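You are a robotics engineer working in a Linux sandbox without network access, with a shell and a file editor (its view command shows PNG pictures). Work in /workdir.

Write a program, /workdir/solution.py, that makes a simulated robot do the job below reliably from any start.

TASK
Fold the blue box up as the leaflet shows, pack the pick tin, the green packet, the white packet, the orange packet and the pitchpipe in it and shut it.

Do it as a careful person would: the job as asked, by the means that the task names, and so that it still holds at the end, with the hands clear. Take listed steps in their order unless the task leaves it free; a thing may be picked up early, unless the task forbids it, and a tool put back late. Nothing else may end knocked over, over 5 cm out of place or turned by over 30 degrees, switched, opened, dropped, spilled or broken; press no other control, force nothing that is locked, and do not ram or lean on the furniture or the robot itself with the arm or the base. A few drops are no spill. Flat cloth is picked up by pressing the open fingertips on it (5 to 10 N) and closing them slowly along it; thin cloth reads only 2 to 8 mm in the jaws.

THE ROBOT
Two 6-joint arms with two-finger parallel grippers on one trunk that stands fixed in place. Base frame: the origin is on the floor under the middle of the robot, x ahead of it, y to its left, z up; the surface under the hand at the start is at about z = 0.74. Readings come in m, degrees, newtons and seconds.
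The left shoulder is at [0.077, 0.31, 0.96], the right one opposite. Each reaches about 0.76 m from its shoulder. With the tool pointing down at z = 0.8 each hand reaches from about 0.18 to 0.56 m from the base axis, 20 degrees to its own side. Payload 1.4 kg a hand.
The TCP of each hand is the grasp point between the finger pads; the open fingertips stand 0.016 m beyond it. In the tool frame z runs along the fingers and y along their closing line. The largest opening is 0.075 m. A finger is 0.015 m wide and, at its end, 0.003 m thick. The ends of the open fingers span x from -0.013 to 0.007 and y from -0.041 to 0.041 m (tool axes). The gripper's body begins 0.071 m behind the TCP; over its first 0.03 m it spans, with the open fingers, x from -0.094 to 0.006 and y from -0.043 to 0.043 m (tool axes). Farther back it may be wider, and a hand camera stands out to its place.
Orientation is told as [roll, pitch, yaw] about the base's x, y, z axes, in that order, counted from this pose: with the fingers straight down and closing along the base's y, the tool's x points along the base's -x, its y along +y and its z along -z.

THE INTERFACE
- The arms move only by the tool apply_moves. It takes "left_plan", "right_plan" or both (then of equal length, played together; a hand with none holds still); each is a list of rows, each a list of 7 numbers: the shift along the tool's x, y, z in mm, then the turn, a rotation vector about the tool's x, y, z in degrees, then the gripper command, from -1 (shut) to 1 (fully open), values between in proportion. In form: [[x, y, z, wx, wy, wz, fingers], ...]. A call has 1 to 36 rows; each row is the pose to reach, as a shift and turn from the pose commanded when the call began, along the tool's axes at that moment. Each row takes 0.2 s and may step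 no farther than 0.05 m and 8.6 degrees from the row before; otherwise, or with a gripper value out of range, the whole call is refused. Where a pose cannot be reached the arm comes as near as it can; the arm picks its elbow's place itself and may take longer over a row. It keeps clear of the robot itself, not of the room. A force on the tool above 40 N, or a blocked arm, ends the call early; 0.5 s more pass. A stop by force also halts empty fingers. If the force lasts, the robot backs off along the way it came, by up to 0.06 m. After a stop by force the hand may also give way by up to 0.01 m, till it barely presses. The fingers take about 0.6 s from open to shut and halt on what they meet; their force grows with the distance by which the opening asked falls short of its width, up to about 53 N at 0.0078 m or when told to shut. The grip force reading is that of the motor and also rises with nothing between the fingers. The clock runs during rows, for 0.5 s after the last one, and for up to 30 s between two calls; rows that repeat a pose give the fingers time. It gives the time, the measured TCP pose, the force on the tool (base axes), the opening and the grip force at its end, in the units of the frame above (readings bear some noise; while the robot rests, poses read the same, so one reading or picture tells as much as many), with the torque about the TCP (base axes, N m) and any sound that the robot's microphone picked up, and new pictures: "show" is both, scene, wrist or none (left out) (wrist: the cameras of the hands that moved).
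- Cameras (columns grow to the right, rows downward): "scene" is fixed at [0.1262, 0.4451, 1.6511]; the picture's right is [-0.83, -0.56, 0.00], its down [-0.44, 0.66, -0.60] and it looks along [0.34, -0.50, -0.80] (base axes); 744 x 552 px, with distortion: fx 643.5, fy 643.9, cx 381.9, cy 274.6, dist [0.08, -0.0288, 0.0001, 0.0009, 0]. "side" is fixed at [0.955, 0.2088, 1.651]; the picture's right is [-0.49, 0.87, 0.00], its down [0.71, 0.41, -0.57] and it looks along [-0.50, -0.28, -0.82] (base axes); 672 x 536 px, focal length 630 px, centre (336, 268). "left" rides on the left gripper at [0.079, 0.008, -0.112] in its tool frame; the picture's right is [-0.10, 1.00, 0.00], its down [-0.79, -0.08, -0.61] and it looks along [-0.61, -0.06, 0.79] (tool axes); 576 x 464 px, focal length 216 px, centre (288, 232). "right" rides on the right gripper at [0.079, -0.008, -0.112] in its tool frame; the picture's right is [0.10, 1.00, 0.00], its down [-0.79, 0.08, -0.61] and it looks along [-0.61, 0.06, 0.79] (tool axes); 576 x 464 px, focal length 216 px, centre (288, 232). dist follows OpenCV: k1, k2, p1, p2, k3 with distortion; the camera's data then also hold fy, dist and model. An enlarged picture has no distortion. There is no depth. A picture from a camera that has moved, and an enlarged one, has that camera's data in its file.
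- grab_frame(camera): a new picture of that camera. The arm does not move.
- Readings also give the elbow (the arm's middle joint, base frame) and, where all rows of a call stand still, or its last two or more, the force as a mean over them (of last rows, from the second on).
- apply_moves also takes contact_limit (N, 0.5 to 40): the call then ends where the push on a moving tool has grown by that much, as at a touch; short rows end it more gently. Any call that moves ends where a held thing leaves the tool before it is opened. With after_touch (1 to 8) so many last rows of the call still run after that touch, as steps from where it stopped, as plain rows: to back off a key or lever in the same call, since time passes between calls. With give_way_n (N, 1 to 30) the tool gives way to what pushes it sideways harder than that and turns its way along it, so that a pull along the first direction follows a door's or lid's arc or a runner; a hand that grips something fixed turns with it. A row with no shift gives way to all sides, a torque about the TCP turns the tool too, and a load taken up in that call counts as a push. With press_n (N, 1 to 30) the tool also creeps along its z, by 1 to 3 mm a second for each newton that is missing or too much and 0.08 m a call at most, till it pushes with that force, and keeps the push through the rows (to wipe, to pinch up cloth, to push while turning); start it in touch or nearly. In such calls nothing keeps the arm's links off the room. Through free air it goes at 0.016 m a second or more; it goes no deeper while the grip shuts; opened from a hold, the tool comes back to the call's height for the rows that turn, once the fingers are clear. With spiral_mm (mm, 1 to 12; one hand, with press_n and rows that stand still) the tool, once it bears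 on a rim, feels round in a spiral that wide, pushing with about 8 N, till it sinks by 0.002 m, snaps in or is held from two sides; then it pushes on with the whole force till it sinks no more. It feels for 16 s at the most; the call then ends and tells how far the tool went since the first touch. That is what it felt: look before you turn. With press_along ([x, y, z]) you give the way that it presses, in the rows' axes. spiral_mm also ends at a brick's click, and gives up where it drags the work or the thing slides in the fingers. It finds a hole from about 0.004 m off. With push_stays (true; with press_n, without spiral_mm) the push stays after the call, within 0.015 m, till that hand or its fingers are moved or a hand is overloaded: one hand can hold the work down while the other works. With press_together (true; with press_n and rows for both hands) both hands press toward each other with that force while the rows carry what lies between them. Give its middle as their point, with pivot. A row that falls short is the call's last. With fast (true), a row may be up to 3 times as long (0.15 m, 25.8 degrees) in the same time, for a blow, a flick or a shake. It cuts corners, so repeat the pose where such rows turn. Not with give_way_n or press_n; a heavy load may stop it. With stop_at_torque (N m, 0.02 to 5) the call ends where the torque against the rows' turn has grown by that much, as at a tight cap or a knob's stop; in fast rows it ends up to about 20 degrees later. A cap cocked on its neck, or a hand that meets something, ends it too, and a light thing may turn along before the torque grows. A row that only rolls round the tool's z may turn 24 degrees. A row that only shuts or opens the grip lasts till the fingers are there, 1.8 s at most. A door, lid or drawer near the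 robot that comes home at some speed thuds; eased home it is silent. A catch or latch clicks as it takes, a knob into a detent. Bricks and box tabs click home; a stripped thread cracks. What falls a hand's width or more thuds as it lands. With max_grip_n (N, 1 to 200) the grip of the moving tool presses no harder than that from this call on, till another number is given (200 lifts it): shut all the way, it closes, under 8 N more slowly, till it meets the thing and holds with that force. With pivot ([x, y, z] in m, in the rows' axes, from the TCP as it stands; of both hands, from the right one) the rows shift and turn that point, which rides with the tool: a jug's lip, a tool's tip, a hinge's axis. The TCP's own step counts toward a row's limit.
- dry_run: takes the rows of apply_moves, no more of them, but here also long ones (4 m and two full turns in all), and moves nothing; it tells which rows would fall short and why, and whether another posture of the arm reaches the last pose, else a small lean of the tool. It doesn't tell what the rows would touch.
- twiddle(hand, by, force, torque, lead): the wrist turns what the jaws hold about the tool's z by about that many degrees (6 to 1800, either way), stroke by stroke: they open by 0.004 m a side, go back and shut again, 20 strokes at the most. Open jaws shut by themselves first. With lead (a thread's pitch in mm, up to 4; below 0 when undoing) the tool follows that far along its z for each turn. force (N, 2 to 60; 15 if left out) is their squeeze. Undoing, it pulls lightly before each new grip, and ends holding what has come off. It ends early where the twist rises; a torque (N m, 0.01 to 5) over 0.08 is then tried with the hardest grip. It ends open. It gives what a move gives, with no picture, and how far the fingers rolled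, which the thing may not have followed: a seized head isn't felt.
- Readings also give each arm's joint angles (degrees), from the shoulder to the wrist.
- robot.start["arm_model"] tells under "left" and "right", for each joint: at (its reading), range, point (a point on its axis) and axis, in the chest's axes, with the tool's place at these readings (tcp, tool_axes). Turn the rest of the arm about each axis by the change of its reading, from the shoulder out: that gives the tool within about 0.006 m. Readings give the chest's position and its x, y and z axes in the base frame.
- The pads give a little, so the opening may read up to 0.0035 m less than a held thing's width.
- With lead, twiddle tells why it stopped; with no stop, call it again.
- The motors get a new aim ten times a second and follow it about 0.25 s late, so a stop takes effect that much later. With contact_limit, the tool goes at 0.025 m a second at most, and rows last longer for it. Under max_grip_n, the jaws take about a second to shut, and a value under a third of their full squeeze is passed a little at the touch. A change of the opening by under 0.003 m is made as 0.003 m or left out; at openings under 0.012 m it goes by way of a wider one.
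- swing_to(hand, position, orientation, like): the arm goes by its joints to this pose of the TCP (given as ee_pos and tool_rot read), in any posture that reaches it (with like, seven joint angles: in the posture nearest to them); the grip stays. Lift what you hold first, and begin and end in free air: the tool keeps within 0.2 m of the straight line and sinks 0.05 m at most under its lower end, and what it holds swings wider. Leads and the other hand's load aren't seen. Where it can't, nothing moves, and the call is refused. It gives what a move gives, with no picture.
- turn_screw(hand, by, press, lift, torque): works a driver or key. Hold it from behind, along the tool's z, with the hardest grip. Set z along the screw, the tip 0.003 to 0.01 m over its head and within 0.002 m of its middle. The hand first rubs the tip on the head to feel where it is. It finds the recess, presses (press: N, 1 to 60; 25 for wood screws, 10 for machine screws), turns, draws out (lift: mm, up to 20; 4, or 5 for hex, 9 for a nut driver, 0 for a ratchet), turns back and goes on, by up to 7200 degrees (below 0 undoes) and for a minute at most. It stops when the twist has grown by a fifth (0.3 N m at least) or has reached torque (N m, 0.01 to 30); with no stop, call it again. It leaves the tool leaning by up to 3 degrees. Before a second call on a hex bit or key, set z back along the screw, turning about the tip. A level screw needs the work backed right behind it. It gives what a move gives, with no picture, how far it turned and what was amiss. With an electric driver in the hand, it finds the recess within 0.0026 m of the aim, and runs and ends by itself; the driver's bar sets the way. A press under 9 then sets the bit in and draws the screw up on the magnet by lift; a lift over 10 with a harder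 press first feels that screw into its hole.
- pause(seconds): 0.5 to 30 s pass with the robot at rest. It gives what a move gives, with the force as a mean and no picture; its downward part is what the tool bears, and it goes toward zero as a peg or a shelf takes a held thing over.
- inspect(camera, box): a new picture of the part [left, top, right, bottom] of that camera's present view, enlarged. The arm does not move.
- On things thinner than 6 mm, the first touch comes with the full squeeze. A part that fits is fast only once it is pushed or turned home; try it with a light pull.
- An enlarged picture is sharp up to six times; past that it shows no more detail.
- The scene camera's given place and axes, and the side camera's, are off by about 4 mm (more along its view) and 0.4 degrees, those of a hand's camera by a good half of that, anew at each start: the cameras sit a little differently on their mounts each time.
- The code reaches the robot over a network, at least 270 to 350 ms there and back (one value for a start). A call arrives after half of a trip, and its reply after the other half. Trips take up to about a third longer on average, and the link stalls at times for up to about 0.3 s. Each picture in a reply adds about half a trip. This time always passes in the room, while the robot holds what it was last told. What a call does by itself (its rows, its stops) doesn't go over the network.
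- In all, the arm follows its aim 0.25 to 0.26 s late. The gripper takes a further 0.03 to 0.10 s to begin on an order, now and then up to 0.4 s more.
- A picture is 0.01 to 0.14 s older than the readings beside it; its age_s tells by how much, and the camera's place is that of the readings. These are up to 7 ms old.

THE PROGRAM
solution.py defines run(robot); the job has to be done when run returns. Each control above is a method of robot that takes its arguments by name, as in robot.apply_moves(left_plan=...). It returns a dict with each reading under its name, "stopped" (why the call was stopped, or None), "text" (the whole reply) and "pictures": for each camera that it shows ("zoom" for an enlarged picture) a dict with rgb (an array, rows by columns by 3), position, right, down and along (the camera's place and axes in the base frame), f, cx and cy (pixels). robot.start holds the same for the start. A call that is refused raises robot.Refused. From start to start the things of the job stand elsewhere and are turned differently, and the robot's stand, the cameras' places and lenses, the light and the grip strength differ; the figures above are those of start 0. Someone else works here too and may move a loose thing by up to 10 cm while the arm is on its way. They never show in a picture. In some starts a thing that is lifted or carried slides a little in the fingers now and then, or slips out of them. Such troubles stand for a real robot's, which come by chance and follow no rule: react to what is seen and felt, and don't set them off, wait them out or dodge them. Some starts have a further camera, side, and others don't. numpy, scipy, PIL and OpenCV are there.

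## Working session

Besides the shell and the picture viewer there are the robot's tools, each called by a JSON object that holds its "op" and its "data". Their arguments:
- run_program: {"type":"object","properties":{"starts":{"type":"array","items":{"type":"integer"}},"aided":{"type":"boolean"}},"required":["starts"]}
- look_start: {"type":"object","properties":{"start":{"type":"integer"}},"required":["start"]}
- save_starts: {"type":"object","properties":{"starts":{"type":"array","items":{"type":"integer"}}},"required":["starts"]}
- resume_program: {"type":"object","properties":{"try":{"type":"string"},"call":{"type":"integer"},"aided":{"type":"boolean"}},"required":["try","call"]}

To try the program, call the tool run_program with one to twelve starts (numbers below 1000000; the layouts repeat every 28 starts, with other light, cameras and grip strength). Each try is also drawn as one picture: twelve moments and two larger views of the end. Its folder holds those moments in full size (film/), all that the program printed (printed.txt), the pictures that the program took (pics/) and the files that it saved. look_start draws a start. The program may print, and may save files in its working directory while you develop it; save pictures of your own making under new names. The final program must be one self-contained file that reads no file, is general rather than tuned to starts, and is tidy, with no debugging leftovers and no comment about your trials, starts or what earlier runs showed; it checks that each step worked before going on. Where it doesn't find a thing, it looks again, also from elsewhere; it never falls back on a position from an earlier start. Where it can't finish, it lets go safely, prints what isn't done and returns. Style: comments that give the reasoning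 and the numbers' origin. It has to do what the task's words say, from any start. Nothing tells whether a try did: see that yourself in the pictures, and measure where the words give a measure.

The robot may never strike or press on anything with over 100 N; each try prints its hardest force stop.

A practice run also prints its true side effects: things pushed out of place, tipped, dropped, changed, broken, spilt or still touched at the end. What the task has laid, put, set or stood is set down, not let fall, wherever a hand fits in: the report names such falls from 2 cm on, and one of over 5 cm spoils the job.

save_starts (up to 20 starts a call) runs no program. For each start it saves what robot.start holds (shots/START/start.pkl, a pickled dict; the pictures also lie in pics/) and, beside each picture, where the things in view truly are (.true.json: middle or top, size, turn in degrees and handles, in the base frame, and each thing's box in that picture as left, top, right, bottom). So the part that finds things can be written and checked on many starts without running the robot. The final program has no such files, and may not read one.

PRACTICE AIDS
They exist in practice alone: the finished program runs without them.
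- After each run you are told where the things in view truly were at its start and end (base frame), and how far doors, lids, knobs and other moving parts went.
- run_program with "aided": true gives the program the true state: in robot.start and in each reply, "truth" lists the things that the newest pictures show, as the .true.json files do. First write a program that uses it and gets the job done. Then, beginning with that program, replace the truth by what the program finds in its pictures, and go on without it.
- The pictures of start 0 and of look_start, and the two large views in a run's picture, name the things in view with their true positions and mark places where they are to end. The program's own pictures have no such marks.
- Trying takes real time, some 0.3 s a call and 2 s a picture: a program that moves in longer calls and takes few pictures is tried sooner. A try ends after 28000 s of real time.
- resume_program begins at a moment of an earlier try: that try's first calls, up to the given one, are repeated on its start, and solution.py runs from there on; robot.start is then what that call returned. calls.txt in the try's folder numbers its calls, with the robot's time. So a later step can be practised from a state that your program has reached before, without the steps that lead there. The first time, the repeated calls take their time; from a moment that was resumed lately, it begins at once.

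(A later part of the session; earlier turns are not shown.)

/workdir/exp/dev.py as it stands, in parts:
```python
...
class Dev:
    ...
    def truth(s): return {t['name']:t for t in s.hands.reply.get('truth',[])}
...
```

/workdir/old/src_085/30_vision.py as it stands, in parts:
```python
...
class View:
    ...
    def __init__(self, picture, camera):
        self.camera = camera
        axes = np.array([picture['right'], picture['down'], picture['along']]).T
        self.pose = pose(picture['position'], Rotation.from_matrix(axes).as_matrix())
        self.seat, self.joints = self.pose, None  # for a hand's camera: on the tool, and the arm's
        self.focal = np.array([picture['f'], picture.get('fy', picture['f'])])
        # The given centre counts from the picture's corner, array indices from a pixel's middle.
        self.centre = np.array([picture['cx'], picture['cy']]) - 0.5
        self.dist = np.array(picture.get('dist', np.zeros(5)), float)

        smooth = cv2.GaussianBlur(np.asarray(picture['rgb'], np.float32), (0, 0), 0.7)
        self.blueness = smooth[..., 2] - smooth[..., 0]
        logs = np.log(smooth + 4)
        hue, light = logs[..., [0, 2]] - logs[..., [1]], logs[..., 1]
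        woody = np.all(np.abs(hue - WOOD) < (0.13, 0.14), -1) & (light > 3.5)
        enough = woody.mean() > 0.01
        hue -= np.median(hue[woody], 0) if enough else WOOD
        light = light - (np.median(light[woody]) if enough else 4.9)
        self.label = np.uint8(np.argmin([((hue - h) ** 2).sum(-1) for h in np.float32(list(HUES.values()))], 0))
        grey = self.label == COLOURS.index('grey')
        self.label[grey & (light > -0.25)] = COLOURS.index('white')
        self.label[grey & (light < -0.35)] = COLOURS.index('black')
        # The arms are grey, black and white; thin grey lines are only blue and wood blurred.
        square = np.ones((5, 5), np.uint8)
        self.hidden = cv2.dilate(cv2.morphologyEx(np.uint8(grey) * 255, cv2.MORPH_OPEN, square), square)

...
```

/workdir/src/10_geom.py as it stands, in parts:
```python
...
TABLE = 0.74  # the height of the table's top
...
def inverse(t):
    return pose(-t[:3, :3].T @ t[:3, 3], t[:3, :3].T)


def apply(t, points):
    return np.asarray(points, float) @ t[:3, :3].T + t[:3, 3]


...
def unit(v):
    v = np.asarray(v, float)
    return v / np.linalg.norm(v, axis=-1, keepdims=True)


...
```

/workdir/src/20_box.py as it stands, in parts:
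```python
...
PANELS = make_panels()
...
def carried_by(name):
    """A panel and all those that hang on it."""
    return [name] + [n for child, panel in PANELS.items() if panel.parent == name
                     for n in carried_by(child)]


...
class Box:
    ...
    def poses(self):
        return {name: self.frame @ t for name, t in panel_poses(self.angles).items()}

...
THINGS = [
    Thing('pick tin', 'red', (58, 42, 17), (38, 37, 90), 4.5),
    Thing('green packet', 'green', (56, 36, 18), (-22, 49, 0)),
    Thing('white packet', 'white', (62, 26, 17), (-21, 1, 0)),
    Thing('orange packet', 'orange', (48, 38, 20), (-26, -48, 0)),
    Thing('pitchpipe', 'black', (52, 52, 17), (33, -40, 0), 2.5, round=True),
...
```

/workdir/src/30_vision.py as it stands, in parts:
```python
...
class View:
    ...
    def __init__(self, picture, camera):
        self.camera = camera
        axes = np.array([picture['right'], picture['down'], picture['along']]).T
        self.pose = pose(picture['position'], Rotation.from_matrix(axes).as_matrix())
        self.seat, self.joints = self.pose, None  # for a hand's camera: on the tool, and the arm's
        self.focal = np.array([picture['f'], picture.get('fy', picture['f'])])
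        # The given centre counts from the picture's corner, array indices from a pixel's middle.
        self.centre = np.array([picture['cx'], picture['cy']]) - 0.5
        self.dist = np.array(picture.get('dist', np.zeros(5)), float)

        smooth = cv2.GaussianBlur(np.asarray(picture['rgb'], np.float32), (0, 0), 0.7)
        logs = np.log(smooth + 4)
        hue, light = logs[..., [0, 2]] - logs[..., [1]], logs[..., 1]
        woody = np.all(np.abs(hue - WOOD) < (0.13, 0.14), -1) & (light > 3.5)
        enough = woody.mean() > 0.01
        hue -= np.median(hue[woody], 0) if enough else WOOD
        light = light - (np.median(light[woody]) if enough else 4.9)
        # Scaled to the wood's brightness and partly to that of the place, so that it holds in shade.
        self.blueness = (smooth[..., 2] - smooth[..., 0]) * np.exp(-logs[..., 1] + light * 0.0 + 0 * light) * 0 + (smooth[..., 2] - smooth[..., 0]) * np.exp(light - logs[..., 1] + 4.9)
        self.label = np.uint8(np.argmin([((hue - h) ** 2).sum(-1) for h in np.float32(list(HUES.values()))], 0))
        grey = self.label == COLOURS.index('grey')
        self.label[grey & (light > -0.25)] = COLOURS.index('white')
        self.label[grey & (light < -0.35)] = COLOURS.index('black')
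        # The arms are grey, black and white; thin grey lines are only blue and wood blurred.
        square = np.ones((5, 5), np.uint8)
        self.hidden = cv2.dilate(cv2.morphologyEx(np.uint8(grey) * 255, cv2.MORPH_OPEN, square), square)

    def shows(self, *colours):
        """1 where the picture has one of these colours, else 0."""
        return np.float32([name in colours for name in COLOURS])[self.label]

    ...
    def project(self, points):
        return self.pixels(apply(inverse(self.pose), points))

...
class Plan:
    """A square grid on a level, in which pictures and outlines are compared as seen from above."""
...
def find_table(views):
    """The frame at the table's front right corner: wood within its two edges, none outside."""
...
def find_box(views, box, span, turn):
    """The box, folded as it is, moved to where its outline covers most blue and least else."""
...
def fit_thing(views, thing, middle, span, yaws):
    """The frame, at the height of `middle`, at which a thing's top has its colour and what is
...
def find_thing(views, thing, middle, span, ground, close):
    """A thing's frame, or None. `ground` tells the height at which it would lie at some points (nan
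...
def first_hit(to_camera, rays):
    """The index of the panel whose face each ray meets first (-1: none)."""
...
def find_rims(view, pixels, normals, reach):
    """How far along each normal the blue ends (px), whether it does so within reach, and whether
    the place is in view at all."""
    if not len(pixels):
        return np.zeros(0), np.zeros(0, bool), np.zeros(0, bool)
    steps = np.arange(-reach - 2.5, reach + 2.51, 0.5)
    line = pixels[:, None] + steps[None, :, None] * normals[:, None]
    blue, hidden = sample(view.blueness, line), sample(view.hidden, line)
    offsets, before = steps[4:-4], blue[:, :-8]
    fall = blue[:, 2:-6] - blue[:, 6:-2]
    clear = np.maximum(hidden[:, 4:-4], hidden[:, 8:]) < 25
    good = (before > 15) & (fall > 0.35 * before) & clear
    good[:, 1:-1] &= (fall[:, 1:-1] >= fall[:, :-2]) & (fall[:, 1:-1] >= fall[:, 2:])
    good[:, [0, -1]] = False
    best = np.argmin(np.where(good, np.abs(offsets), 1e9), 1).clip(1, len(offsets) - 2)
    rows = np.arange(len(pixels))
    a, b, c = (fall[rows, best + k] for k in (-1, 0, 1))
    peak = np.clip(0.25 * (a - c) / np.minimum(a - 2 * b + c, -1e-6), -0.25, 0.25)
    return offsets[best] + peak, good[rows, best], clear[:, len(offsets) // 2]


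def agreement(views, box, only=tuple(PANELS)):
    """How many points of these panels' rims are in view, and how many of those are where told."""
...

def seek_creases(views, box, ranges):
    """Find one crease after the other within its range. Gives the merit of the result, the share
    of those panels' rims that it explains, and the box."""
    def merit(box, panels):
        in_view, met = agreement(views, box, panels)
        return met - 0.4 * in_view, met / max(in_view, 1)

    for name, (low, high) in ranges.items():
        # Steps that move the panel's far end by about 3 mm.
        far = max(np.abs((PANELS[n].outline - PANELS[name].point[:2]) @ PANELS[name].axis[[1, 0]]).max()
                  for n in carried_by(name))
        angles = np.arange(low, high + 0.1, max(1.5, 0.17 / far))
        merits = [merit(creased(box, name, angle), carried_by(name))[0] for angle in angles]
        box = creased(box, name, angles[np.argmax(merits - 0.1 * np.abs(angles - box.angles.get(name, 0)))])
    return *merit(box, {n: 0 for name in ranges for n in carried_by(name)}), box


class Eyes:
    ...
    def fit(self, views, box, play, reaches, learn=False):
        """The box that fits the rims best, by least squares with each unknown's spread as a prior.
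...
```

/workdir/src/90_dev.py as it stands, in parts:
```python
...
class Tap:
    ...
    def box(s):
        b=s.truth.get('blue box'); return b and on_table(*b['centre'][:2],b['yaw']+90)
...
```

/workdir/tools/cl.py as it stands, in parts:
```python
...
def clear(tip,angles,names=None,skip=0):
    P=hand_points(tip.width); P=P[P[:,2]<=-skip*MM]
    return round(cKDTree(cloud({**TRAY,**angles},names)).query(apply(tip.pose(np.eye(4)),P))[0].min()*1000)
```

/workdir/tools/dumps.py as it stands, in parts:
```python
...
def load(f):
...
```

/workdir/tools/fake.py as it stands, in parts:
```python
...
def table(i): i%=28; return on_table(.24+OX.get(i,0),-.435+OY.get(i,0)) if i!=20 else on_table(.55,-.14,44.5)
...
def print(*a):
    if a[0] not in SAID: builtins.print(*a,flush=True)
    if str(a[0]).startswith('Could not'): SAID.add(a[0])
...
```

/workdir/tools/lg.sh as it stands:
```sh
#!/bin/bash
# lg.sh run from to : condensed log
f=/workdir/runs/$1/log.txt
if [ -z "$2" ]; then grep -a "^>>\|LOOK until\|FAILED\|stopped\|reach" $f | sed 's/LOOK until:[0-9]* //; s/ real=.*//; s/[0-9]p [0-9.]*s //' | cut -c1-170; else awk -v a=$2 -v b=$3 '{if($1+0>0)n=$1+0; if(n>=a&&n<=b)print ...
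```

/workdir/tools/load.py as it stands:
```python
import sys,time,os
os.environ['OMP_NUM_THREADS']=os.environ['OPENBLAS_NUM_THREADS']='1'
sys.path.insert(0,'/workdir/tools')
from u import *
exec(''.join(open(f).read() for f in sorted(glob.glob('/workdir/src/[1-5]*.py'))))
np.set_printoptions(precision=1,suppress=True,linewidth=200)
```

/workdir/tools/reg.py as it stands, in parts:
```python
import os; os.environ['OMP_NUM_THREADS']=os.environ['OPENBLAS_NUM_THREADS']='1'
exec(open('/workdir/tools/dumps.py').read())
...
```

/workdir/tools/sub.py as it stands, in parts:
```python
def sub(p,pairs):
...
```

```bash
cd /workdir; cp old/src_085/30_vision.py src/; python3 - <<'E'
import sys; sys.path.insert(0,'tools'); from sub import sub
sub('30_vision.py',[
("""        self.blueness = smooth[..., 2] - smooth[..., 0]
""",""),
("""        light = light - (np.median(light[woody]) if enough else 4.9)
""","""        wood = np.median(light[woody]) if enough else 4.9
        light = light - wood
        # In parts of the wood's brightness: the card has 0.3 to 0.45 in the light, 0.15 in shade.
        self.blueness = (smooth[..., 2] - smooth[..., 0]) / math.exp(wood)
"""),
("(before > 15)","(before > 0.09)"),
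(("def seek_creases","    for name, (low, high) in ranges.items():\n        # Steps"),'''def open_cells(view, box, moving):
    """Rays that pass the box 8 mm apart, beside those of its panels that are not `moving`, and for
    each whether it meets blue (1) or wood (-1)."""
    middle = apply(inverse(view.pose) @ box.frame, [0.05, 0, 0.03])
    spacing = max(3, round(0.008 * view.focal[0] / np.linalg.norm(middle)))
    votes = (view.shows('blue') - view.shows('wood'))[::spacing, ::spacing]
    rays = view.rays(spacing * np.argwhere(votes)[:, ::-1].astype(float))
    near = np.linalg.norm(np.cross(unit(rays), middle), axis=1) < 0.28
    rays, votes = rays[near], votes[votes != 0][near]
    free = first_hit({n: inverse(view.pose) @ t for n, t in box.poses().items() if n not in moving}, rays) < 0
    return rays[free], votes[free]


def seek_creases(views, box, ranges):
    """Find one crease after the other within its range, by the rims and by the blue that its panels
    cover. Gives the merit of the result, the share of those rims that it explains, and the box."""
    def merit(box, panels):
        (in_view, met), poses = agreement(views, box, panels), box.poses()
        covered = sum(votes[first_hit({n: inverse(view.pose) @ poses[n] for n in moving}, rays) >= 0].sum()
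                      for view, (rays, votes) in zip(views, cells))
        return met - 0.4 * in_view + covered, met / max(in_view, 1)

    moving = [n for n in PANELS if any(n in carried_by(name) for name in ranges)]
    cells = [open_cells(view, box, moving) for view in views]
'''),
("    return *merit(box, {n: 0 for name in ranges for n in carried_by(name)}), box","    return *merit(box, moving), box"),
])
E
cat tools/sub.py; sed -n '/^def seek_creases/,/^class Eyes/p' src/30_vision.py | tail -16; time python3 tools/reg.py new '08[0-5]_*'
```

```text
def sub(p,pairs):
    p='/workdir/src/'+p; s=open(p).read()
    for a,b in pairs:
        if isinstance(a,tuple):
            i=s.index(a[0]); j=s.index(a[1],i) if a[1] else len(s); s=s[:i]+b+s[j:]
        else:
            assert s.count(a)==1,(p,a,s.count(a)); s=s.replace(a,b)
    open(p,'w').write(s)
                      for view, (rays, votes) in zip(views, cells))
        return met - 0.4 * in_view + covered, met / max(in_view, 1)

    moving = [n for n in PANELS if any(n in carried_by(name) for name in ranges)]
    cells = [open_cells(view, box, moving) for view in views]
    for name, (low, high) in ranges.items():
        # Steps that move the panel's far end by about 3 mm.
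        far = max(np.abs((PANELS[n].outline - PANELS[name].point[:2]) @ PANELS[name].axis[[1, 0]]).max()
                  for n in carried_by(name))
        angles = np.arange(low, high + 0.1, max(1.5, 0.17 / far))
        merits = [merit(creased(box, name, angle), carried_by(name))[0] for angle in angles]
        box = creased(box, name, angles[np.argmax(merits - 0.1 * np.abs(angles - box.angles.get(name, 0)))])
    return *merit(box, moving), box


class Eyes:
239 share pct [0.6 0.8 0.9 0.9 1. ] t 1.22
080_start4/look430 swing_lid 0.78 {'flap': (37, 54)} 2s
080_start4/look449 until 0.93 {'flap': (69, 87)} 2s
081_start12/look341 until 0.11 {'right side': (72, 84), 'front': (75, 48), 'inner': (0, 33)} 14s
081_start12/look385 until 0.95 {'inner': (48, 61)} 2s
081_start12/look403 until 0.95 {'inner': (53, 65)} 15s
081_start12/look429 until 0.94 {'inner': (48, 65)} 2s
085_start0/look313 swing_lid 0.76 {'flap': (39, 72)} 13s
085_start0/look330 until 0.93 {'flap': (69, 88)} 2s
085_start11/look400 swing_lid 0.80 {'flap': (39, 64)} 12s
085_start11/look406 until 0.89 {'lid': (31, 57)} 12s
085_start11/look420 swing_lid 0.78 {'flap': (49, 62)} 2s
085_start11/look433 until 0.87 {'lid': (46, 82)} 12s
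085_start12/look577 until 0.96 {'flap': (67, 89)} 2s
085_start14/look497 until 0.94 {'flap': (68, 87)} 2s
085_start16/look448 until 0.93 {'flap': (69, 87)} 2s
085_start2/look314 until 0.48 {} 0s
085_start2/look450 swing_lid 0.81 {'flap': (48, 72)} 2s
085_start2/look467 until 0.93 {'flap': (70, 86)} 2s
085_start5/look178 until 0.43 {'front': (84, 48)} 9s
085_start5/look223 until 0.97 {'inner': (36, 47)} 1s
085_start5/look239 until 0.92 {'inner': (36, 48)} 1s
real	2m40.751s
user	5m10.144s
sys	0m4.276s
```

```bash
cd /workdir; grep -a SURVEY runs/085_start8/log.txt | cut -c1-250; tools/lg.sh 085_start8 284 420 170 | grep -av "let_go\|rise:" | sed 's/LOOK until:[0-9]* //' | cut -c1-150 | head -100
```

```text
SURVEY table [ 253. -533.] 1.0 box [ 451.1 -216.3] 16 bias [-6.9 -1.9] pick :(2,0)0 green:(4,-3)2 white:(-442,475)83 orang:(-5,3)-3 pitch:(-3,-5)0 off {'left': ([-0.8,  0.7, -0.8,  1.6,  1.5, -0.5]), 'right': ([ 2.2, -0.4,  0.2, -1.8,  3.3, -0.9])} m
284 3p 0.3s 468/427 e(1,1)-1.7 s(-5,-6)1 rw:90(90)
>> END fold_wings call 284 t=540 real=966 cpu=26
285 carry:1330 l(-51,218,54)w75F(5,-2,-1) box(1,1,1)-2/0 
287 LOCATE carry:1331 2p pick :(8,-1)6 moved 3
288 carry:1336 l(-52,214,46)w75F(1,1,2) box(1,1,1)-2/0 
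289 carry:1337 l(-53,214,7)w75F(0,0,4) box(1,1,1)-2/0 
290 carry:1338 l(-53,215,6)w58F(-1,1,1) box(1,1,1)-2/0 
291 carry:1343 l(-53,214,61)w58F(1,0,-4) box(1,1,1)-2/0 
292 carry:1344 l(38,37,65)w58F(-5,6,0) box(1,1,1)-2/0 
293 carry:1346 l(36,39,10)w58F(-2,3,3) box(1,1,1)-2/0 
294 carry:1349 l(36,38,9)w66F(-1,3,1) box(1,1,1)-2/0 
295 carry:1350 l(37,37,79)w66F(0,0,-2) box(1,1,1)-2/0 
296 look_in:1283 l(28,8,87)w75F(-2,2,-1) box(1,1,1)-2/0 
298 LOCATE carry:1351 2p pick :(3,-1)3 moved 2
300 2p 0.2s 358/325 e(1,-0)-1.5 s(-6,-5)0
301 carry:1330 l(192,258,53)w75F(3,-2,0) box(1,-0,1)-1/0 
303 LOCATE carry:1331 2p green:(6,-13)2 moved 6
304 carry:1336 l(190,265,43)w75F(0,0,0) box(1,-0,1)-1/0 
305 carry:1337 l(191,264,7)w75F(-1,0,2) box(1,-0,1)-1/0 
306 carry:1338 l(191,264,6)w54F(-2,0,2) box(1,-0,1)-1/0 
307 carry:1343 l(191,265,17)w54F(0,0,-2) box(1,-0,1)-1/0 
308 carry:1344 l(17,183,19)w54F(4,-3,-1) box(1,-0,1)-1/0 
309 carry:1346 l(18,184,8)w54F(1,-1,6) box(1,-0,1)-1/0 
310 carry:1349 l(18,184,7)w62F(-1,1,2) box(1,-0,1)-1/0 
311 carry:1350 l(19,185,54)w62F(-1,-1,-3) box(1,-0,1)-1/0 
313 LOCATE carry:1351 2p green:(5,-5)0 moved 2
315 2p 0.2s 323/293 e(1,-1)-1.6 s(-6,-3)1
316 carry:1330 l(16,184,57)w53F(0,0,2) box(1,-1,1)-2/0 
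318 LOCATE carry:1331 2p green:(5,-3)0 moved 2
319 carry:1336 l(16,182,48)w53F(1,1,0) box(1,-1,1)-2/0 
320 carry:1337 l(16,182,8)w53F(0,0,2) box(1,-1,1)-2/0 
321 carry:1338 l(16,181,7)w35F(-1,1,1) box(1,-1,1)-2/0 
322 carry:1343 l(16,181,62)w35F(0,1,-2) box(1,-1,1)-2/0 
323 carry:1344 l(-23,49,67)w35F(-1,2,0) box(1,-1,1)-2/0 
324 carry:1346 l(-24,51,12)w35F(1,-2,10) box(1,-1,1)-2/0 
325 carry:1349 l(-23,50,11)w43F(-2,3,1) box(1,-0,1)-2/0 
326 carry:1350 l(-23,50,78)w43F(0,-1,-2) box(1,-0,1)-2/0 
327 look_in:1283 l(31,5,89)w75F(-2,0,1) box(1,-0,1)-2/0 
329 LOCATE carry:1351 2p green:(4,1)0 moved 2
331 2p 0.2s 352/307 e(2,-0)-0.8 s(-6,-3)-0
332 carry:1330 r(-9,-276,56)w56F(-1,1,1) box(2,-0,1)-1/0 
334 LOCATE carry:1331 2p orang:(-4,-1)-3 moved 2
335 carry:1336 r(-10,-275,47)w56F(-1,-1,1) box(2,-0,1)-1/0 
336 carry:1337 r(-9,-275,7)w56F(0,0,3) box(2,-0,1)-1/0 
337 carry:1338 r(-9,-275,7)w38F(0,0,2) box(2,-0,1)-1/0 
338 carry:1343 r(-9,-275,61)w38F(1,0,-3) box(2,-0,1)-1/0 
339 carry:1344 r(-28,-48,66)w38F(-3,-2,0) box(2,-0,1)-1/0 
340 carry:1346 r(-29,-50,8)w38F(0,0,2) box(2,-0,1)-1/0 
341 carry:1349 r(-26,-48,9)w46F(-2,-1,2) box(2,-0,1)-1/0 
342 carry:1350 r(-27,-49,79)w46F(0,0,-1) box(2,-0,1)-1/0 
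343 look_in:1283 r(27,-9,87)w75F(-4,-1,0) box(2,-0,1)-1/0 
345 LOCATE carry:1351 2p orang:(1,-0)4 moved 3
347 2p 0.2s 359/323 e(2,-1)-0.9 s(-7,-3)-0 lfe:81(90)
348 carry:1330 r(277,-254,57)w69F(-9,1,-1) box(2,-1,1)-1/0 
350 LOCATE carry:1331 2p pitch:(-6,-7)0 moved 59
352 2p 0.2s 274/260 e(1,-0)-1.0 s(-6,-4)0 lfe:81(90)
353 carry:1330 r(315,-210,55)w69F(-6,0,1) box(1,-0,1)-1/0 
355 LOCATE carry:1331 2p pitch:(-6,-7)0 moved 0
356 carry:1336 r(315,-209,49)w69F(2,0,1) box(1,-0,1)-1/0 
357 carry:1337 r(314,-209,8)w69F(-3,0,1) box(1,-0,1)-1/0 
358 carry:1338 r(315,-210,6)w51F(-7,1,1) box(1,-0,1)-1/0 
359 carry:1343 r(313,-210,17)w51F(1,1,-3) box(1,-0,1)-1/0 
360 carry:1344 r(9,-175,22)w51F(4,0,-3) box(1,-0,1)-1/0 
361 carry:1346 r(7,-176,7)w51F(0,0,1) box(1,-0,1)-1/0 
362 carry:1349 r(10,-176,8)w59F(-2,0,1) box(1,-0,1)-1/0 
363 carry:1350 r(10,-174,58)w59F(0,0,-3) box(1,-0,1)-1/0 
365 LOCATE carry:1351 2p pitch:(-2,-3)0 moved 4
367 2p 0.2s 466/354 e(2,-1)-1.2 s(-6,-3)0 lfe:81(90)
368 carry:1330 r(6,-174,57)w70F(-3,-1,0) box(2,-1,1)-1/0 
370 LOCATE carry:1331 2p pitch:(-2,-1)0 moved 2
371 carry:1336 r(5,-176,48)w70F(-1,1,2) box(2,-1,1)-1/0 
372 carry:1337 r(5,-177,7)w70F(0,-1,2) box(2,-1,1)-1/0 
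373 carry:1338 r(6,-177,7)w50F(1,0,-1) box(2,-1,1)-1/0 
374 carry:1343 r(6,-177,62)w50F(1,1,-3) box(2,-1,1)-1/0 
375 carry:1344 r(33,-42,66)w50F(-3,-1,-1) box(2,-1,1)-1/0 
376 carry:1346 r(29,-41,9)w50F(-1,-1,4) box(2,-1,1)-1/0 
377 carry:1349 r(31,-41,8)w58F(0,0,0) box(2,-1,1)-1/0 
378 carry:1350 r(32,-39,80)w58F(0,0,-2) box(2,-1,1)-1/0 
379 look_in:1283 r(28,-8,89)w75F(-5,-2,1) box(2,-1,1)-1/0 
381 LOCATE carry:1351 2p pitch:(5,-4)0 moved 4
383 2p 0.2s 358/315 e(2,-0)-1.0 s(-7,-3)-0 lfe:81(90)
>> Could not pack all five things (no hand can get at the rest); looking again.
388 2p 0.2s 452/391 e(2,-1)-1.0 s(-7,-3)-0 lfe:82(90)
>> Could not pack all five things (no hand can get at the rest); looking again.
393 2p 0.2s 452/401 e(2,-1)-1.0 s(-7,-3)-0 lfe:82(90)
>> Could not pack all five things (no hand can get at the rest); looking again.
398 2p 0.2s 450/393 e(2,-0)-1.0 s(-7,-3)0 lfe:83(90)
>> Could not pack all five things (no hand can get at the rest); looking again.
403 2p 0.2s 448/390 e(2,-1)-1.0 s(-7,-3)0 lfe:83(90)
>> Could not pack all five things (no hand can get at the rest); looking again.
408 2p 0.2s 455/397 e(2,-0)-1.0 s(-6,-3)0 lfe:82(90)
>> Could not pack all five things (no hand can get at the rest); looking again.
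413 2p 0.2s 452/399 e(2,-0)-1.0 s(-6,-3)0 lfe:82(90)
>> Could not pack all five things (no hand can get at the rest); looking again.
418 2p 0.2s 454/396 e(2,-0)-1.0 s(-7,-3)0 lfe:83(90)
>> Could not pack all five things (no hand can get at the rest); looking again.
```

```bash
cd /workdir; cat tools/fake.py; cat tools/fakeall.sh; ls runs/085_start8/film
```

```text
"""kinematic stand-in: runs the whole job with perfect sight; reports reach and clearance"""
exec(open('/workdir/tools/load.py').read().replace('[1-5]','[1-6]'))
OX={2:.05,3:.05,23:.05,26:.05,1:-.05,9:-.05,14:-.05,17:-.05,27:-.05}
OY={**{i:-.05 for i in(1,2,9,11,14,15,25,26)},**{i:-.1 for i in (7,8,13,27)}}
def table(i): i%=28; return on_table(.24+OX.get(i,0),-.435+OY.get(i,0)) if i!=20 else on_table(.55,-.14,44.5)
NAMES=['fin']*2*len(COARSE_FACE)+['palm']*9+['neck']*2+['stalk']*4+['cam','m5a','m5b','m4','fa1','fa2','fa3','elb']
class Fake:
    class Refused(Exception): pass
    def __init__(s,i):
        s.st=pickle.load(open(f'/workdir/shots/{i}/start.pkl','rb')); s.ch={h:Chain(s.st,h) for h in HANDS}
        s.T={h:read_pose(s.st,h) for h in HANDS}; s.q={h:np.array(s.st[h+'_joint angles'])[Chain.USED] for h in HANDS}; s.w={h:75 for h in HANDS}
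        s.t=0; s.job=None; s.held={}; s.start=s.reply(); s.m={}; s.why=collections.defaultdict(str); s.calls=0
    def reply(s):
        r=dict(s.st); r.update(stopped=None,text='click click',clock=s.t)
        for h in HANDS:
            r[h+'_ee_pos']=s.T[h][:3,3]; r[h+'_tool_rot']=Rotation.from_matrix(s.T[h][:3,:3]@TOOL_DOWN).as_euler('xyz',degrees=True)
            q=np.zeros(7); q[Chain.USED]=s.q[h]; r[h+'_joint angles']=q; r[h+'_grip_width']=max(s.w[h],s.held.get(h,0))*MM
        return r
    def note(s,k,v,why=''):
        f=sys._getframe(); names=[]
        while f: names.append(f.f_code.co_name); f=f.f_back
        names=[n for n in names if n not in('note','np2','check','apply_moves','play','go','<lambda>','until','attempt','<module>','main','hold','approach','grip','travel_alone')]
        names+=['end','end']; key=(names[1]+'*' if names[0]=='travel' and names[1]!='travel' else names[2]+'*' if names[0]=='travel' else names[0],k)
        s.why[key]=why if v<s.m.get(key,999) else s.why[key]; s.m[key]=min(s.m.get(key,999),v)
    def check(s):
        J=s.job
        if J is None or J.table is None: return
        B={h:J.hands.body(h,s.q[h],s.w[h]) for h in HANDS}; A=np.vstack(list(B.values())); l,r=B.values()
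        g=between(l,r); i,j=np.unravel_index(g.argmin(),g.shape); s.note('hands',g.min()*1000-15,NAMES[i]+'-'+NAMES[j]+str([np.round(apply(inverse(J.box.frame),s.T[h][:3,3])*1000).astype(int).tolist() for h in HANDS]).replace(' ',''))
        s.note('beam',distances([BEAM],A).min()*1000)
        for n,b in zip(('wall','bench','brush','leaflet'),ROOM[1:]): s.note(n,distances([(J.table,*b)],A).min()*1000)
        s.note('table',distances([(J.table,*ROOM[0])],A[A[:,3]>0.0115]).min()*1000+5)
    def apply_moves(s,**kw):
        T0=dict(s.T); n=len(kw.get('left_plan') or kw['right_plan']); s.calls+=1
        for k in range(n):
            ch=False
            for h in HANDS:
                if h+'_plan' in kw:
                    r=kw[h+'_plan'][k]; T=T0[h]@pose(np.array(r[:3])*MM,rot_vec(r[3:6])); g=gap(T,s.T[h])
                    assert g[0]<0.05 and g[1]<8.6,g
                    s.T[h]=T; s.w[h]=(r[6]+1)*37.5; q0=s.q[h]; s.q[h],ok=s.ch[h].solve(T,s.q[h],0)
                    if not ok: s.note('joint '+h,-1)
                    if 'max_grip_n' in kw: s.held[h]={15:66,200:0}.get(kw['max_grip_n'],getattr(s,'across',0))
                    ch|=g[0]>1e-5 or g[1]>1e-3
            if ch: s.check()
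        s.t+=n*.2+.9
        return s.reply()
class FakeJob(Job):
    def look(s,step_back=False): s.doubts={}; s.nlooks=getattr(s,'nlooks',0)+1
    def locate(s,thing,hand,look_in=True): look_in and s.in_box(thing) and s.look_in(hand)
    def carry(s,thing,grip,end,height): s.hands.robot.across=min(np.ptp(grip.rim[:,1])*1000,grip.tip.width-8); s.log.append(f'^{height}'); return super().carry(thing,grip,end,height)
    def shift_thing(s,thing,spots):
        if len(s.log)>22: raise Trouble('loop')
        a=s.places[thing]; ok=super().shift_thing(thing,spots); s.log.append(f'{thing.name[:2]}:{gap(a,s.places[thing])[0]*1000:.0f}' if ok else thing.name[:2]+':NO'); return ok
    def survey(s):
        s.hands.rise(1.04); s.hands.travel(np.eye(4), {'left': PARKED['left']}, [BEAM]); t=truth(s.i); s.log=[]
        s.table=table(s.i); b=t['blue box']; s.box=Box(on_table(*b['centre'][:2],b['yaw']+90),{})
        s.eyes.views=lambda h:[]; s.eyes.view=lambda h:None; s.eyes.feel=lambda *a:0; s.log.append(f'T{len(s.tour())}')
        s.places={th:on_table(*t[th.name]['centre'][:2],t[th.name]['yaw']) for th in THINGS}
        tips = {h: Tip((-25, k * 62, CARD + 2), (-18, k * 16)) for h, k in SIGN.items()}; f=s.over_blank(); s.reach_for_box(tips,f); s.bear(f,tips,14); s.go(frame=f, **{h: [tip.shifted(0, 0, 60)] for h, tip in tips.items()})
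_np=Hands.needed_posture
def np2(s,hand,tip,frame,ease):
    if ease==12 and s.posture(hand,tip,frame) is None: s.robot.note('ease '+hand,-next((e for e in (3,6,9,12) if s.posture(hand,tip,frame,e) is not None),99))
    return _np(s,hand,tip,frame,ease)
Hands.needed_posture=np2
import builtins
def print(*a):
    if a[0] not in SAID: builtins.print(*a,flush=True)
    if str(a[0]).startswith('Could not'): SAID.add(a[0])
SAID=set()
def main(i,lim=dict(hands=25,beam=15,wall=8,bench=8,brush=8,leaflet=8,table=8)):
    f=Fake(i); J=FakeJob(f); J.i=i; f.job=J; t0=time.time()
    for st in J.steps():
        try: st()
        except Trouble as e:
            print('  FAIL',st.__name__,e)
            break
    sys.stdout.reconfigure(line_buffering=True); print(i,OX.get(i,0),OY.get(i,0),f'{f.t:.0f}s {f.calls} calls {J.nlooks} looks cpu {time.time()-t0:.0f}',' '.join(J.log)[:150],'|',' '.join(f'{a}/{k}:{v:.0f}'+(f.why[a,k] if os.environ.get('WHY') else '') for (a,k),v in f.m.items() if v<lim.get(k,-3)))
if __name__=='__main__':
    for i in eval(sys.argv[1]): main(i)
#!/bin/bash
cd /workdir; (timeout 500 python3 tools/fake.py "${1:-[0,1,2,3,4,5,6,7,8,9,10,11,13]}" > /tmp/f1.txt 2>&1 & timeout 500 python3 tools/fake.py "${2:-list(range(14,20))+list(range(21,28))}" > /tmp/f2.txt 2>&1; wait); cat /tmp/f1.txt /tmp/f2.txt | sed 's/ calls.*cpu//' | cut -c1-420
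00_0s.png
01_105s.png
02_274s.png
03_405s.png
04_564s.png
05_610s.png
06_640s.png
07_677s.png
08_736s.png
09_777s.png
10_808s.png
11_835s.png
```

```bash
cd /workdir; cat > /tmp/a.py <<'E'
exec(open('/workdir/tools/fake.py').read().split("if __name__")[0])
P=np.array([apply(inverse(table(i)),truth(i)[t.name]['centre']) for i in range(28) if i!=20 for t in THINGS]); sys.stdout.write(f'{P.min(0)} {P.max(0)} {np.sort(P[:,0])[-6:]}\n')
sys.stdout.write(str([(k,np.round(apply(inverse(table(8)),t['centre']),2),t.get('size')) for k,t in truth(8).items() if 'centre' in t and not k.startswith('blue')])+'\n')
E
python3 /tmp/a.py; ls runs/085_start8/look0[0-3]*; cat > /tmp/b.py <<'E'
exec(open('/workdir/tools/dumps.py').read())
d,W,views=load('/workdir/runs/085_start8/look023.pkl'); W.table=find_table(views); th=THINGS[2]; true=np.array(d['truth'][th.name]['centre']); true[2]=TABLE
f=find_thing(views,th,apply(W.table,[.26,.35,0]),.45,W.ground,False); print(f[:3,3],true,len(views))
rows=[]
for c in (f[:3,3],true):
    print(fit_thing(views,th,c,0.015,range(0,180,6))[1].round(2).tolist())
    p=Plan(c,.08,.001,TABLE+.017); rows.append(np.hstack([cv2.remap(v.rgb[:,:,::-1],*np.float32(v.project(p.points)).transpose(2,0,1),cv2.INTER_LINEAR) for v in views]))
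cv2.imwrite('/workdir/v/a.png',np.vstack(rows))
E
python3 /tmp/b.py
```

```text
[0.  0.1 0. ] [0.5 0.7 0. ] [0.4 0.4 0.4 0.4 0.4 0.5]
[('pick tin', array([0.2, 0.5, 0. ]), [0.058, 0.042, 0.017]), ('green packet', array([0.3, 0.6, 0. ]), [0.056, 0.036, 0.018]), ('white packet', array([0.1, 0.6, 0. ]), [0.062, 0.026, 0.017]), ('orange packet', array([0.1, 0.1, 0. ]), [0.048, 0.038, 0.02]), ('pitchpipe', array([0.3, 0.1, 0. ]), [0.052, 0.052, 0.017]), ('hand brush', array([0.2, 0.8, 0.1]), [0.284, 0.036, 0.078]), ('sponge', array([0.2, 1.1, 0.1]), None), ('sanding block', array([0.2, 1.1, 0.1]), [0.11, 0.062, 0.03])]
runs/085_start8/look023.pkl
runs/085_start8/look027.pkl
runs/085_start8/look033.pkl
[ 0.8 -0.4  0.7] [0.3 0.1 0.7] 15
[0.6200000047683716, 0.6200000047683716, 0.0, 0.25, 0.5299999713897705, 0.0, 0.0, 0.41999998688697815, 0.25, 0.11999999731779099, 0.25999999046325684, 0.0, -0.009999999776482582, 0.1899999976158142, 0.6200000047683716]
[0.4300000071525574, 0.4300000071525574, 0.5199999809265137, -0.0, 0.0, 0.009999999776482582, 0.0, 0.0, 0.0, 0.0, 0.1599999964237213, 0.0, 0.0, 0.0, 0.4399999976158142]
```

View /workdir/v/a.png

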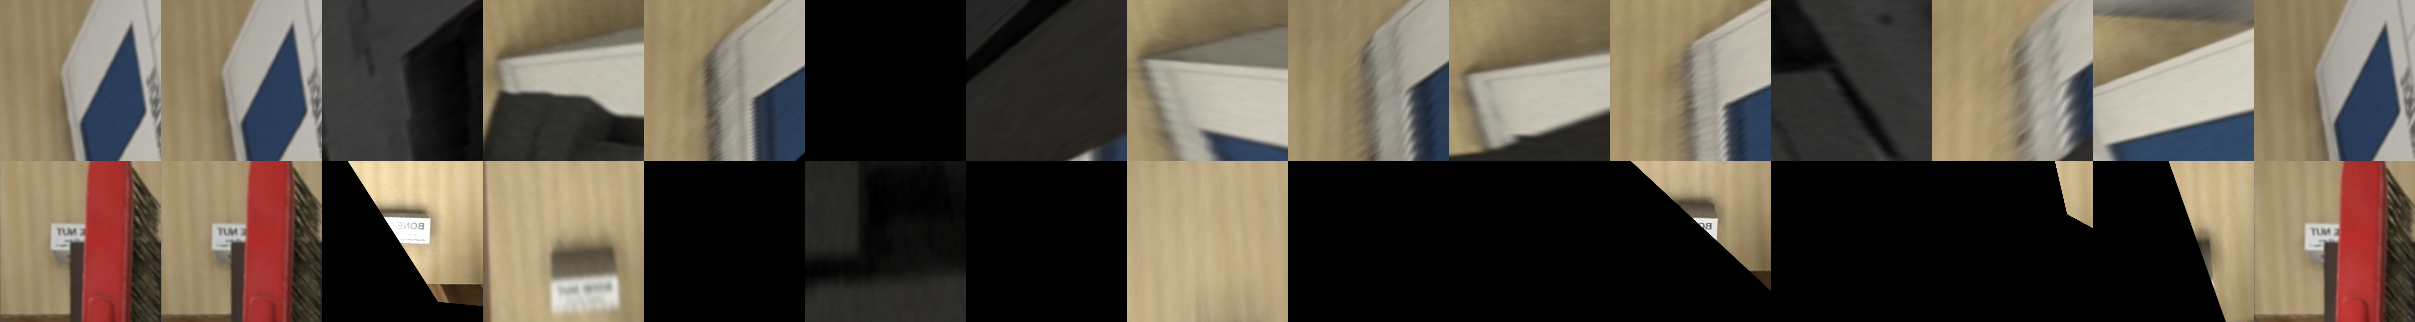

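```bash
cd /workdir; cat > /tmp/a.py <<'E'
exec(open('/workdir/tools/fake.py').read().split("if __name__")[0])
P=np.array([apply(inverse(table(i)),truth(i)[t.name]['centre']) for i in range(28) if i!=20 for t in THINGS])*1000; sys.stdout.write(f'{P.min(0)} {P.max(0)} {P[np.argsort(P[:,0])[-6:],:2].round().tolist()}\n')
E
python3 /tmp/a.py; cat > /tmp/b.py <<'E'
import os; os.environ['OMP_NUM_THREADS']=os.environ['OPENBLAS_NUM_THREADS']='1'
exec(open('/workdir/tools/dumps.py').read())
import glob,multiprocessing as mp
cv2.setNumThreads(1)
_ft=fit_thing; C=[]
def fit_thing(views,*a):
    f,s=_ft(views,*a); C.append((f[:3,3].copy(),max(s),max([x for v,x in zip(views,s) if v.joints is not None]+[0]))); return f,s
def one(r):
    for f in sorted(glob.glob(r+'/look0[0-3]*.pkl')):
        d=pickle.load(open(f,'rb'))
        if d['tag']=='survey': break
    else: return ''
    d,W,views=load(f); W.table=find_table(views); o=r[14:]
    if os.environ.get('NOSIDE'): views=[v for v in views if v.camera!='side']
    W.box=W.eyes.fit(views,find_box(views,W.box,.1,30),{},(25,18,12,8,5,3,2),learn=True)
    for th in THINGS:
        if th.name not in d['truth']: continue
        C.clear(); find_thing(views,th,apply(W.table,[.26,.35,0]),.45,W.ground,False); t=np.array(d['truth'][th.name]['centre'])
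        o+=' '+th.name[:3]+':'+','.join((f'{s:.2f}' if np.linalg.norm((p-t)[:2])<.025 else f'F{s:.2f}/{h:.2f}@{np.round(apply(inverse(W.table),p)[:2]*100).astype(int).tolist()}').replace('0.','.').replace(' ','') for p,s,h in C if s>.5 or np.linalg.norm((p-t)[:2])<.025)
    return o
with mp.Pool(2) as P:
    for o in P.imap(one,sorted(glob.glob('/workdir/runs/08[015]_*')+glob.glob('/workdir/runs/07[0-9]_*'))):
        if o: print(o,flush=True)
E
time NOSIDE=1 timeout 550 python3 /tmp/b.py
```

```text
[48. 62.  8.] [472. 651.  10.] [[417.0, 557.0], [419.0, 182.0], [429.0, 562.0], [445.0, 629.0], [447.0, 155.0], [472.0, 222.0]]
070_start0 pic:.93,F.71/.00@[24,67],F.64/.00@[24,67] gre:.95,F.77/.77@[31,56],.44 whi:.93,F.59/.57@[53,58],F.61/.61@[56,26] ora:.94,F.64/.64@[56,71],F.51/.51@[15,73] pit:.88,F.52/.52@[-1,57]
070_start10 pic:.90,F.74/.00@[6,71],.64 gre:.92,F.65/.65@[8,58],.66 whi:.92,F.53/.51@[54,59],F.67/.67@[8,61] ora:.90,F.75/.75@[58,71],F.63/.63@[18,70] pit:.89,F.62/.62@[36,1]
070_start2 pic:.87,.83 gre:.92,.58,.76 whi:.93,F.61/.39@[54,17],F.66/.66@[54,18] ora:.91,F.68/.68@[56,72] pit:.91,F.59/.59@[18,2]
070_start4 pic:.89,F.50/.00@[13,60],F.63/.00@[13,72] gre:.89,.70,F.75/.75@[29,58] whi:.93,F.59/.56@[56,9],F.58/.58@[55,16] ora:.94,F.67/.67@[56,72],F.67/.67@[52,71] pit:.90
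070_start7 pic:.83,F.55/.00@[6,59] gre:.94 whi:.93,F.76/.76@[55,18],F.67/.67@[30,14] ora:.94,F.79/.47@[13,8],F.64/.64@[52,69] pit:.89,F.65/.65@[47,69],F.68/.68@[12,71]
070_start9 pic:.88,.87,F.70/.00@[5,60] gre:.90,.80,.68 whi:.93,F.69/.69@[53,27],F.61/.61@[52,32] ora:.90,F.73/.73@[56,70] pit:.91
081_start0 pic:.93,F.71/.00@[25,65],F.62/.00@[25,66] gre:.94,.81,.34 whi:.92,F.59/.59@[56,27],F.58/.00@[55,39] ora:.93,F.70/.70@[56,70] pit:.89,F.55/.55@[0,57]
081_start1 pic:.88,F.69/.00@[11,63],F.60/.18@[11,68] gre:.95,.67,F.83/.83@[30,62] whi:.95,F.58/.58@[54,25] ora:.94,.75 pit:.92,F.69/.69@[12,71]
081_start12 pic:.91,F.68/.14@[23,65],F.62/.00@[23,65] gre:.93,F.72/.72@[14,60],F.56/.56@[12,68] whi:.95,F.61/.61@[55,11],F.75/.75@[52,20] ora:.92,F.74/.74@[53,70],F.68/.68@[15,71] pit:.86,F.70/.70@[43,69]
081_start13 pic:.93,F.68/.00@[18,62],F.75/.00@[17,71] gre:.89,.47 whi:.92,F.62/.53@[49,15],F.51/.51@[48,27] ora:.91 pit:.86,F.54/.54@[-1,48]
081_start2 pic:.86,.77 gre:.92,.58,.76 whi:.93,F.61/.43@[53,17],F.52/.52@[53,28] ora:.91,F.63/.63@[56,71] pit:.89,F.59/.59@[17,2]
081_start3 pic:.77,.88,F.69/.00@[23,67] gre:.86,.82,.56 whi:.93,F.54/.54@[53,35],F.68/.68@[45,18] ora:.95,.44,F.79/.79@[9,14] pit:.80
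081_start7 pic:.85,F.55/.00@[6,59] gre:.93,.77 whi:.93,F.55/.55@[54,14],F.74/.74@[55,18] ora:.94,F.77/.43@[14,9],.41 pit:.89,F.66/.66@[47,69],F.69/.69@[13,70]
081_start9 pic:.89,.87,F.70/.00@[5,60] gre:.91,.65,.82 whi:.92,F.55/.55@[53,25],F.60/.60@[53,35] ora:.90,F.77/.77@[58,71],F.71/.71@[54,70] pit:.91
085_start0 pic:.94,F.71/.00@[25,65],F.63/.00@[25,66] gre:.95,.80,.36 whi:.92,F.60/.60@[56,26],F.59/.48@[53,56] ora:.94,F.73/.73@[57,70],F.53/.53@[19,70] pit:.88,F.54/.54@[0,56],F.50/.50@[26,70]
085_start11 pic:.92,.92,F.63/.63@[25,61] gre:.91,.71,.72 whi:.93,F.61/.51@[55,17],F.75/.75@[53,27] ora:.94,.43 pit:.87
085_start12 pic:.92,F.68/.00@[23,65],F.59/.54@[23,69] gre:.93,F.73/.73@[14,60],F.61/.61@[11,68] whi:.93,F.61/.60@[55,11],F.74/.74@[52,20] ora:.93,F.71/.71@[53,70],F.68/.68@[15,70] pit:.88,F.68/.68@[43,69]
085_start14 pic:.90,F.62/.00@[24,58],.75 gre:.90,F.76/.76@[17,59],.47 whi:.96,F.58/.58@[54,31],F.61/.48@[56,24] ora:.95,.71,F.70/.70@[55,69] pit:.90,F.78/.78@[28,52],F.66/.66@[48,67]
085_start16 pic:.90,.88,F.61/.19@[22,67] gre:.94,F.79/.79@[9,57] whi:.95,F.60/.50@[56,57],F.62/.62@[22,14] ora:.92,F.73/.73@[53,70],F.70/.70@[16,70] pit:.88,F.70/.70@[12,70]
085_start2 pic:.89,.77 gre:.92,.58,.76 whi:.93,F.61/.42@[53,17],F.50/.50@[53,28] ora:.91,F.67/.67@[56,72] pit:.91,F.59/.59@[17,2]
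085_start5 pic:.93,F.59/.00@[23,67],F.57/.00@[23,68] gre:.95,.79,.78 whi:.94,F.59/.32@[53,61],F.72/.72@[56,30] ora:.84,F.75/.75@[56,71],.65 pit:.89,F.67/.67@[44,69],F.54/.54@[-1,58]
085_start8 pic:.95,F.70/.00@[12,57],F.64/.00@[12,58] gre:.95,.77,.58 whi:F.62/.45@[54,17],F.59/.59@[53,24],.91 ora:.89,F.81/.81@[7,16] pit:.84,F.55/.00@[56,70]
real	0m57.687s
user	1m52.914s
sys	0m1.014s
```

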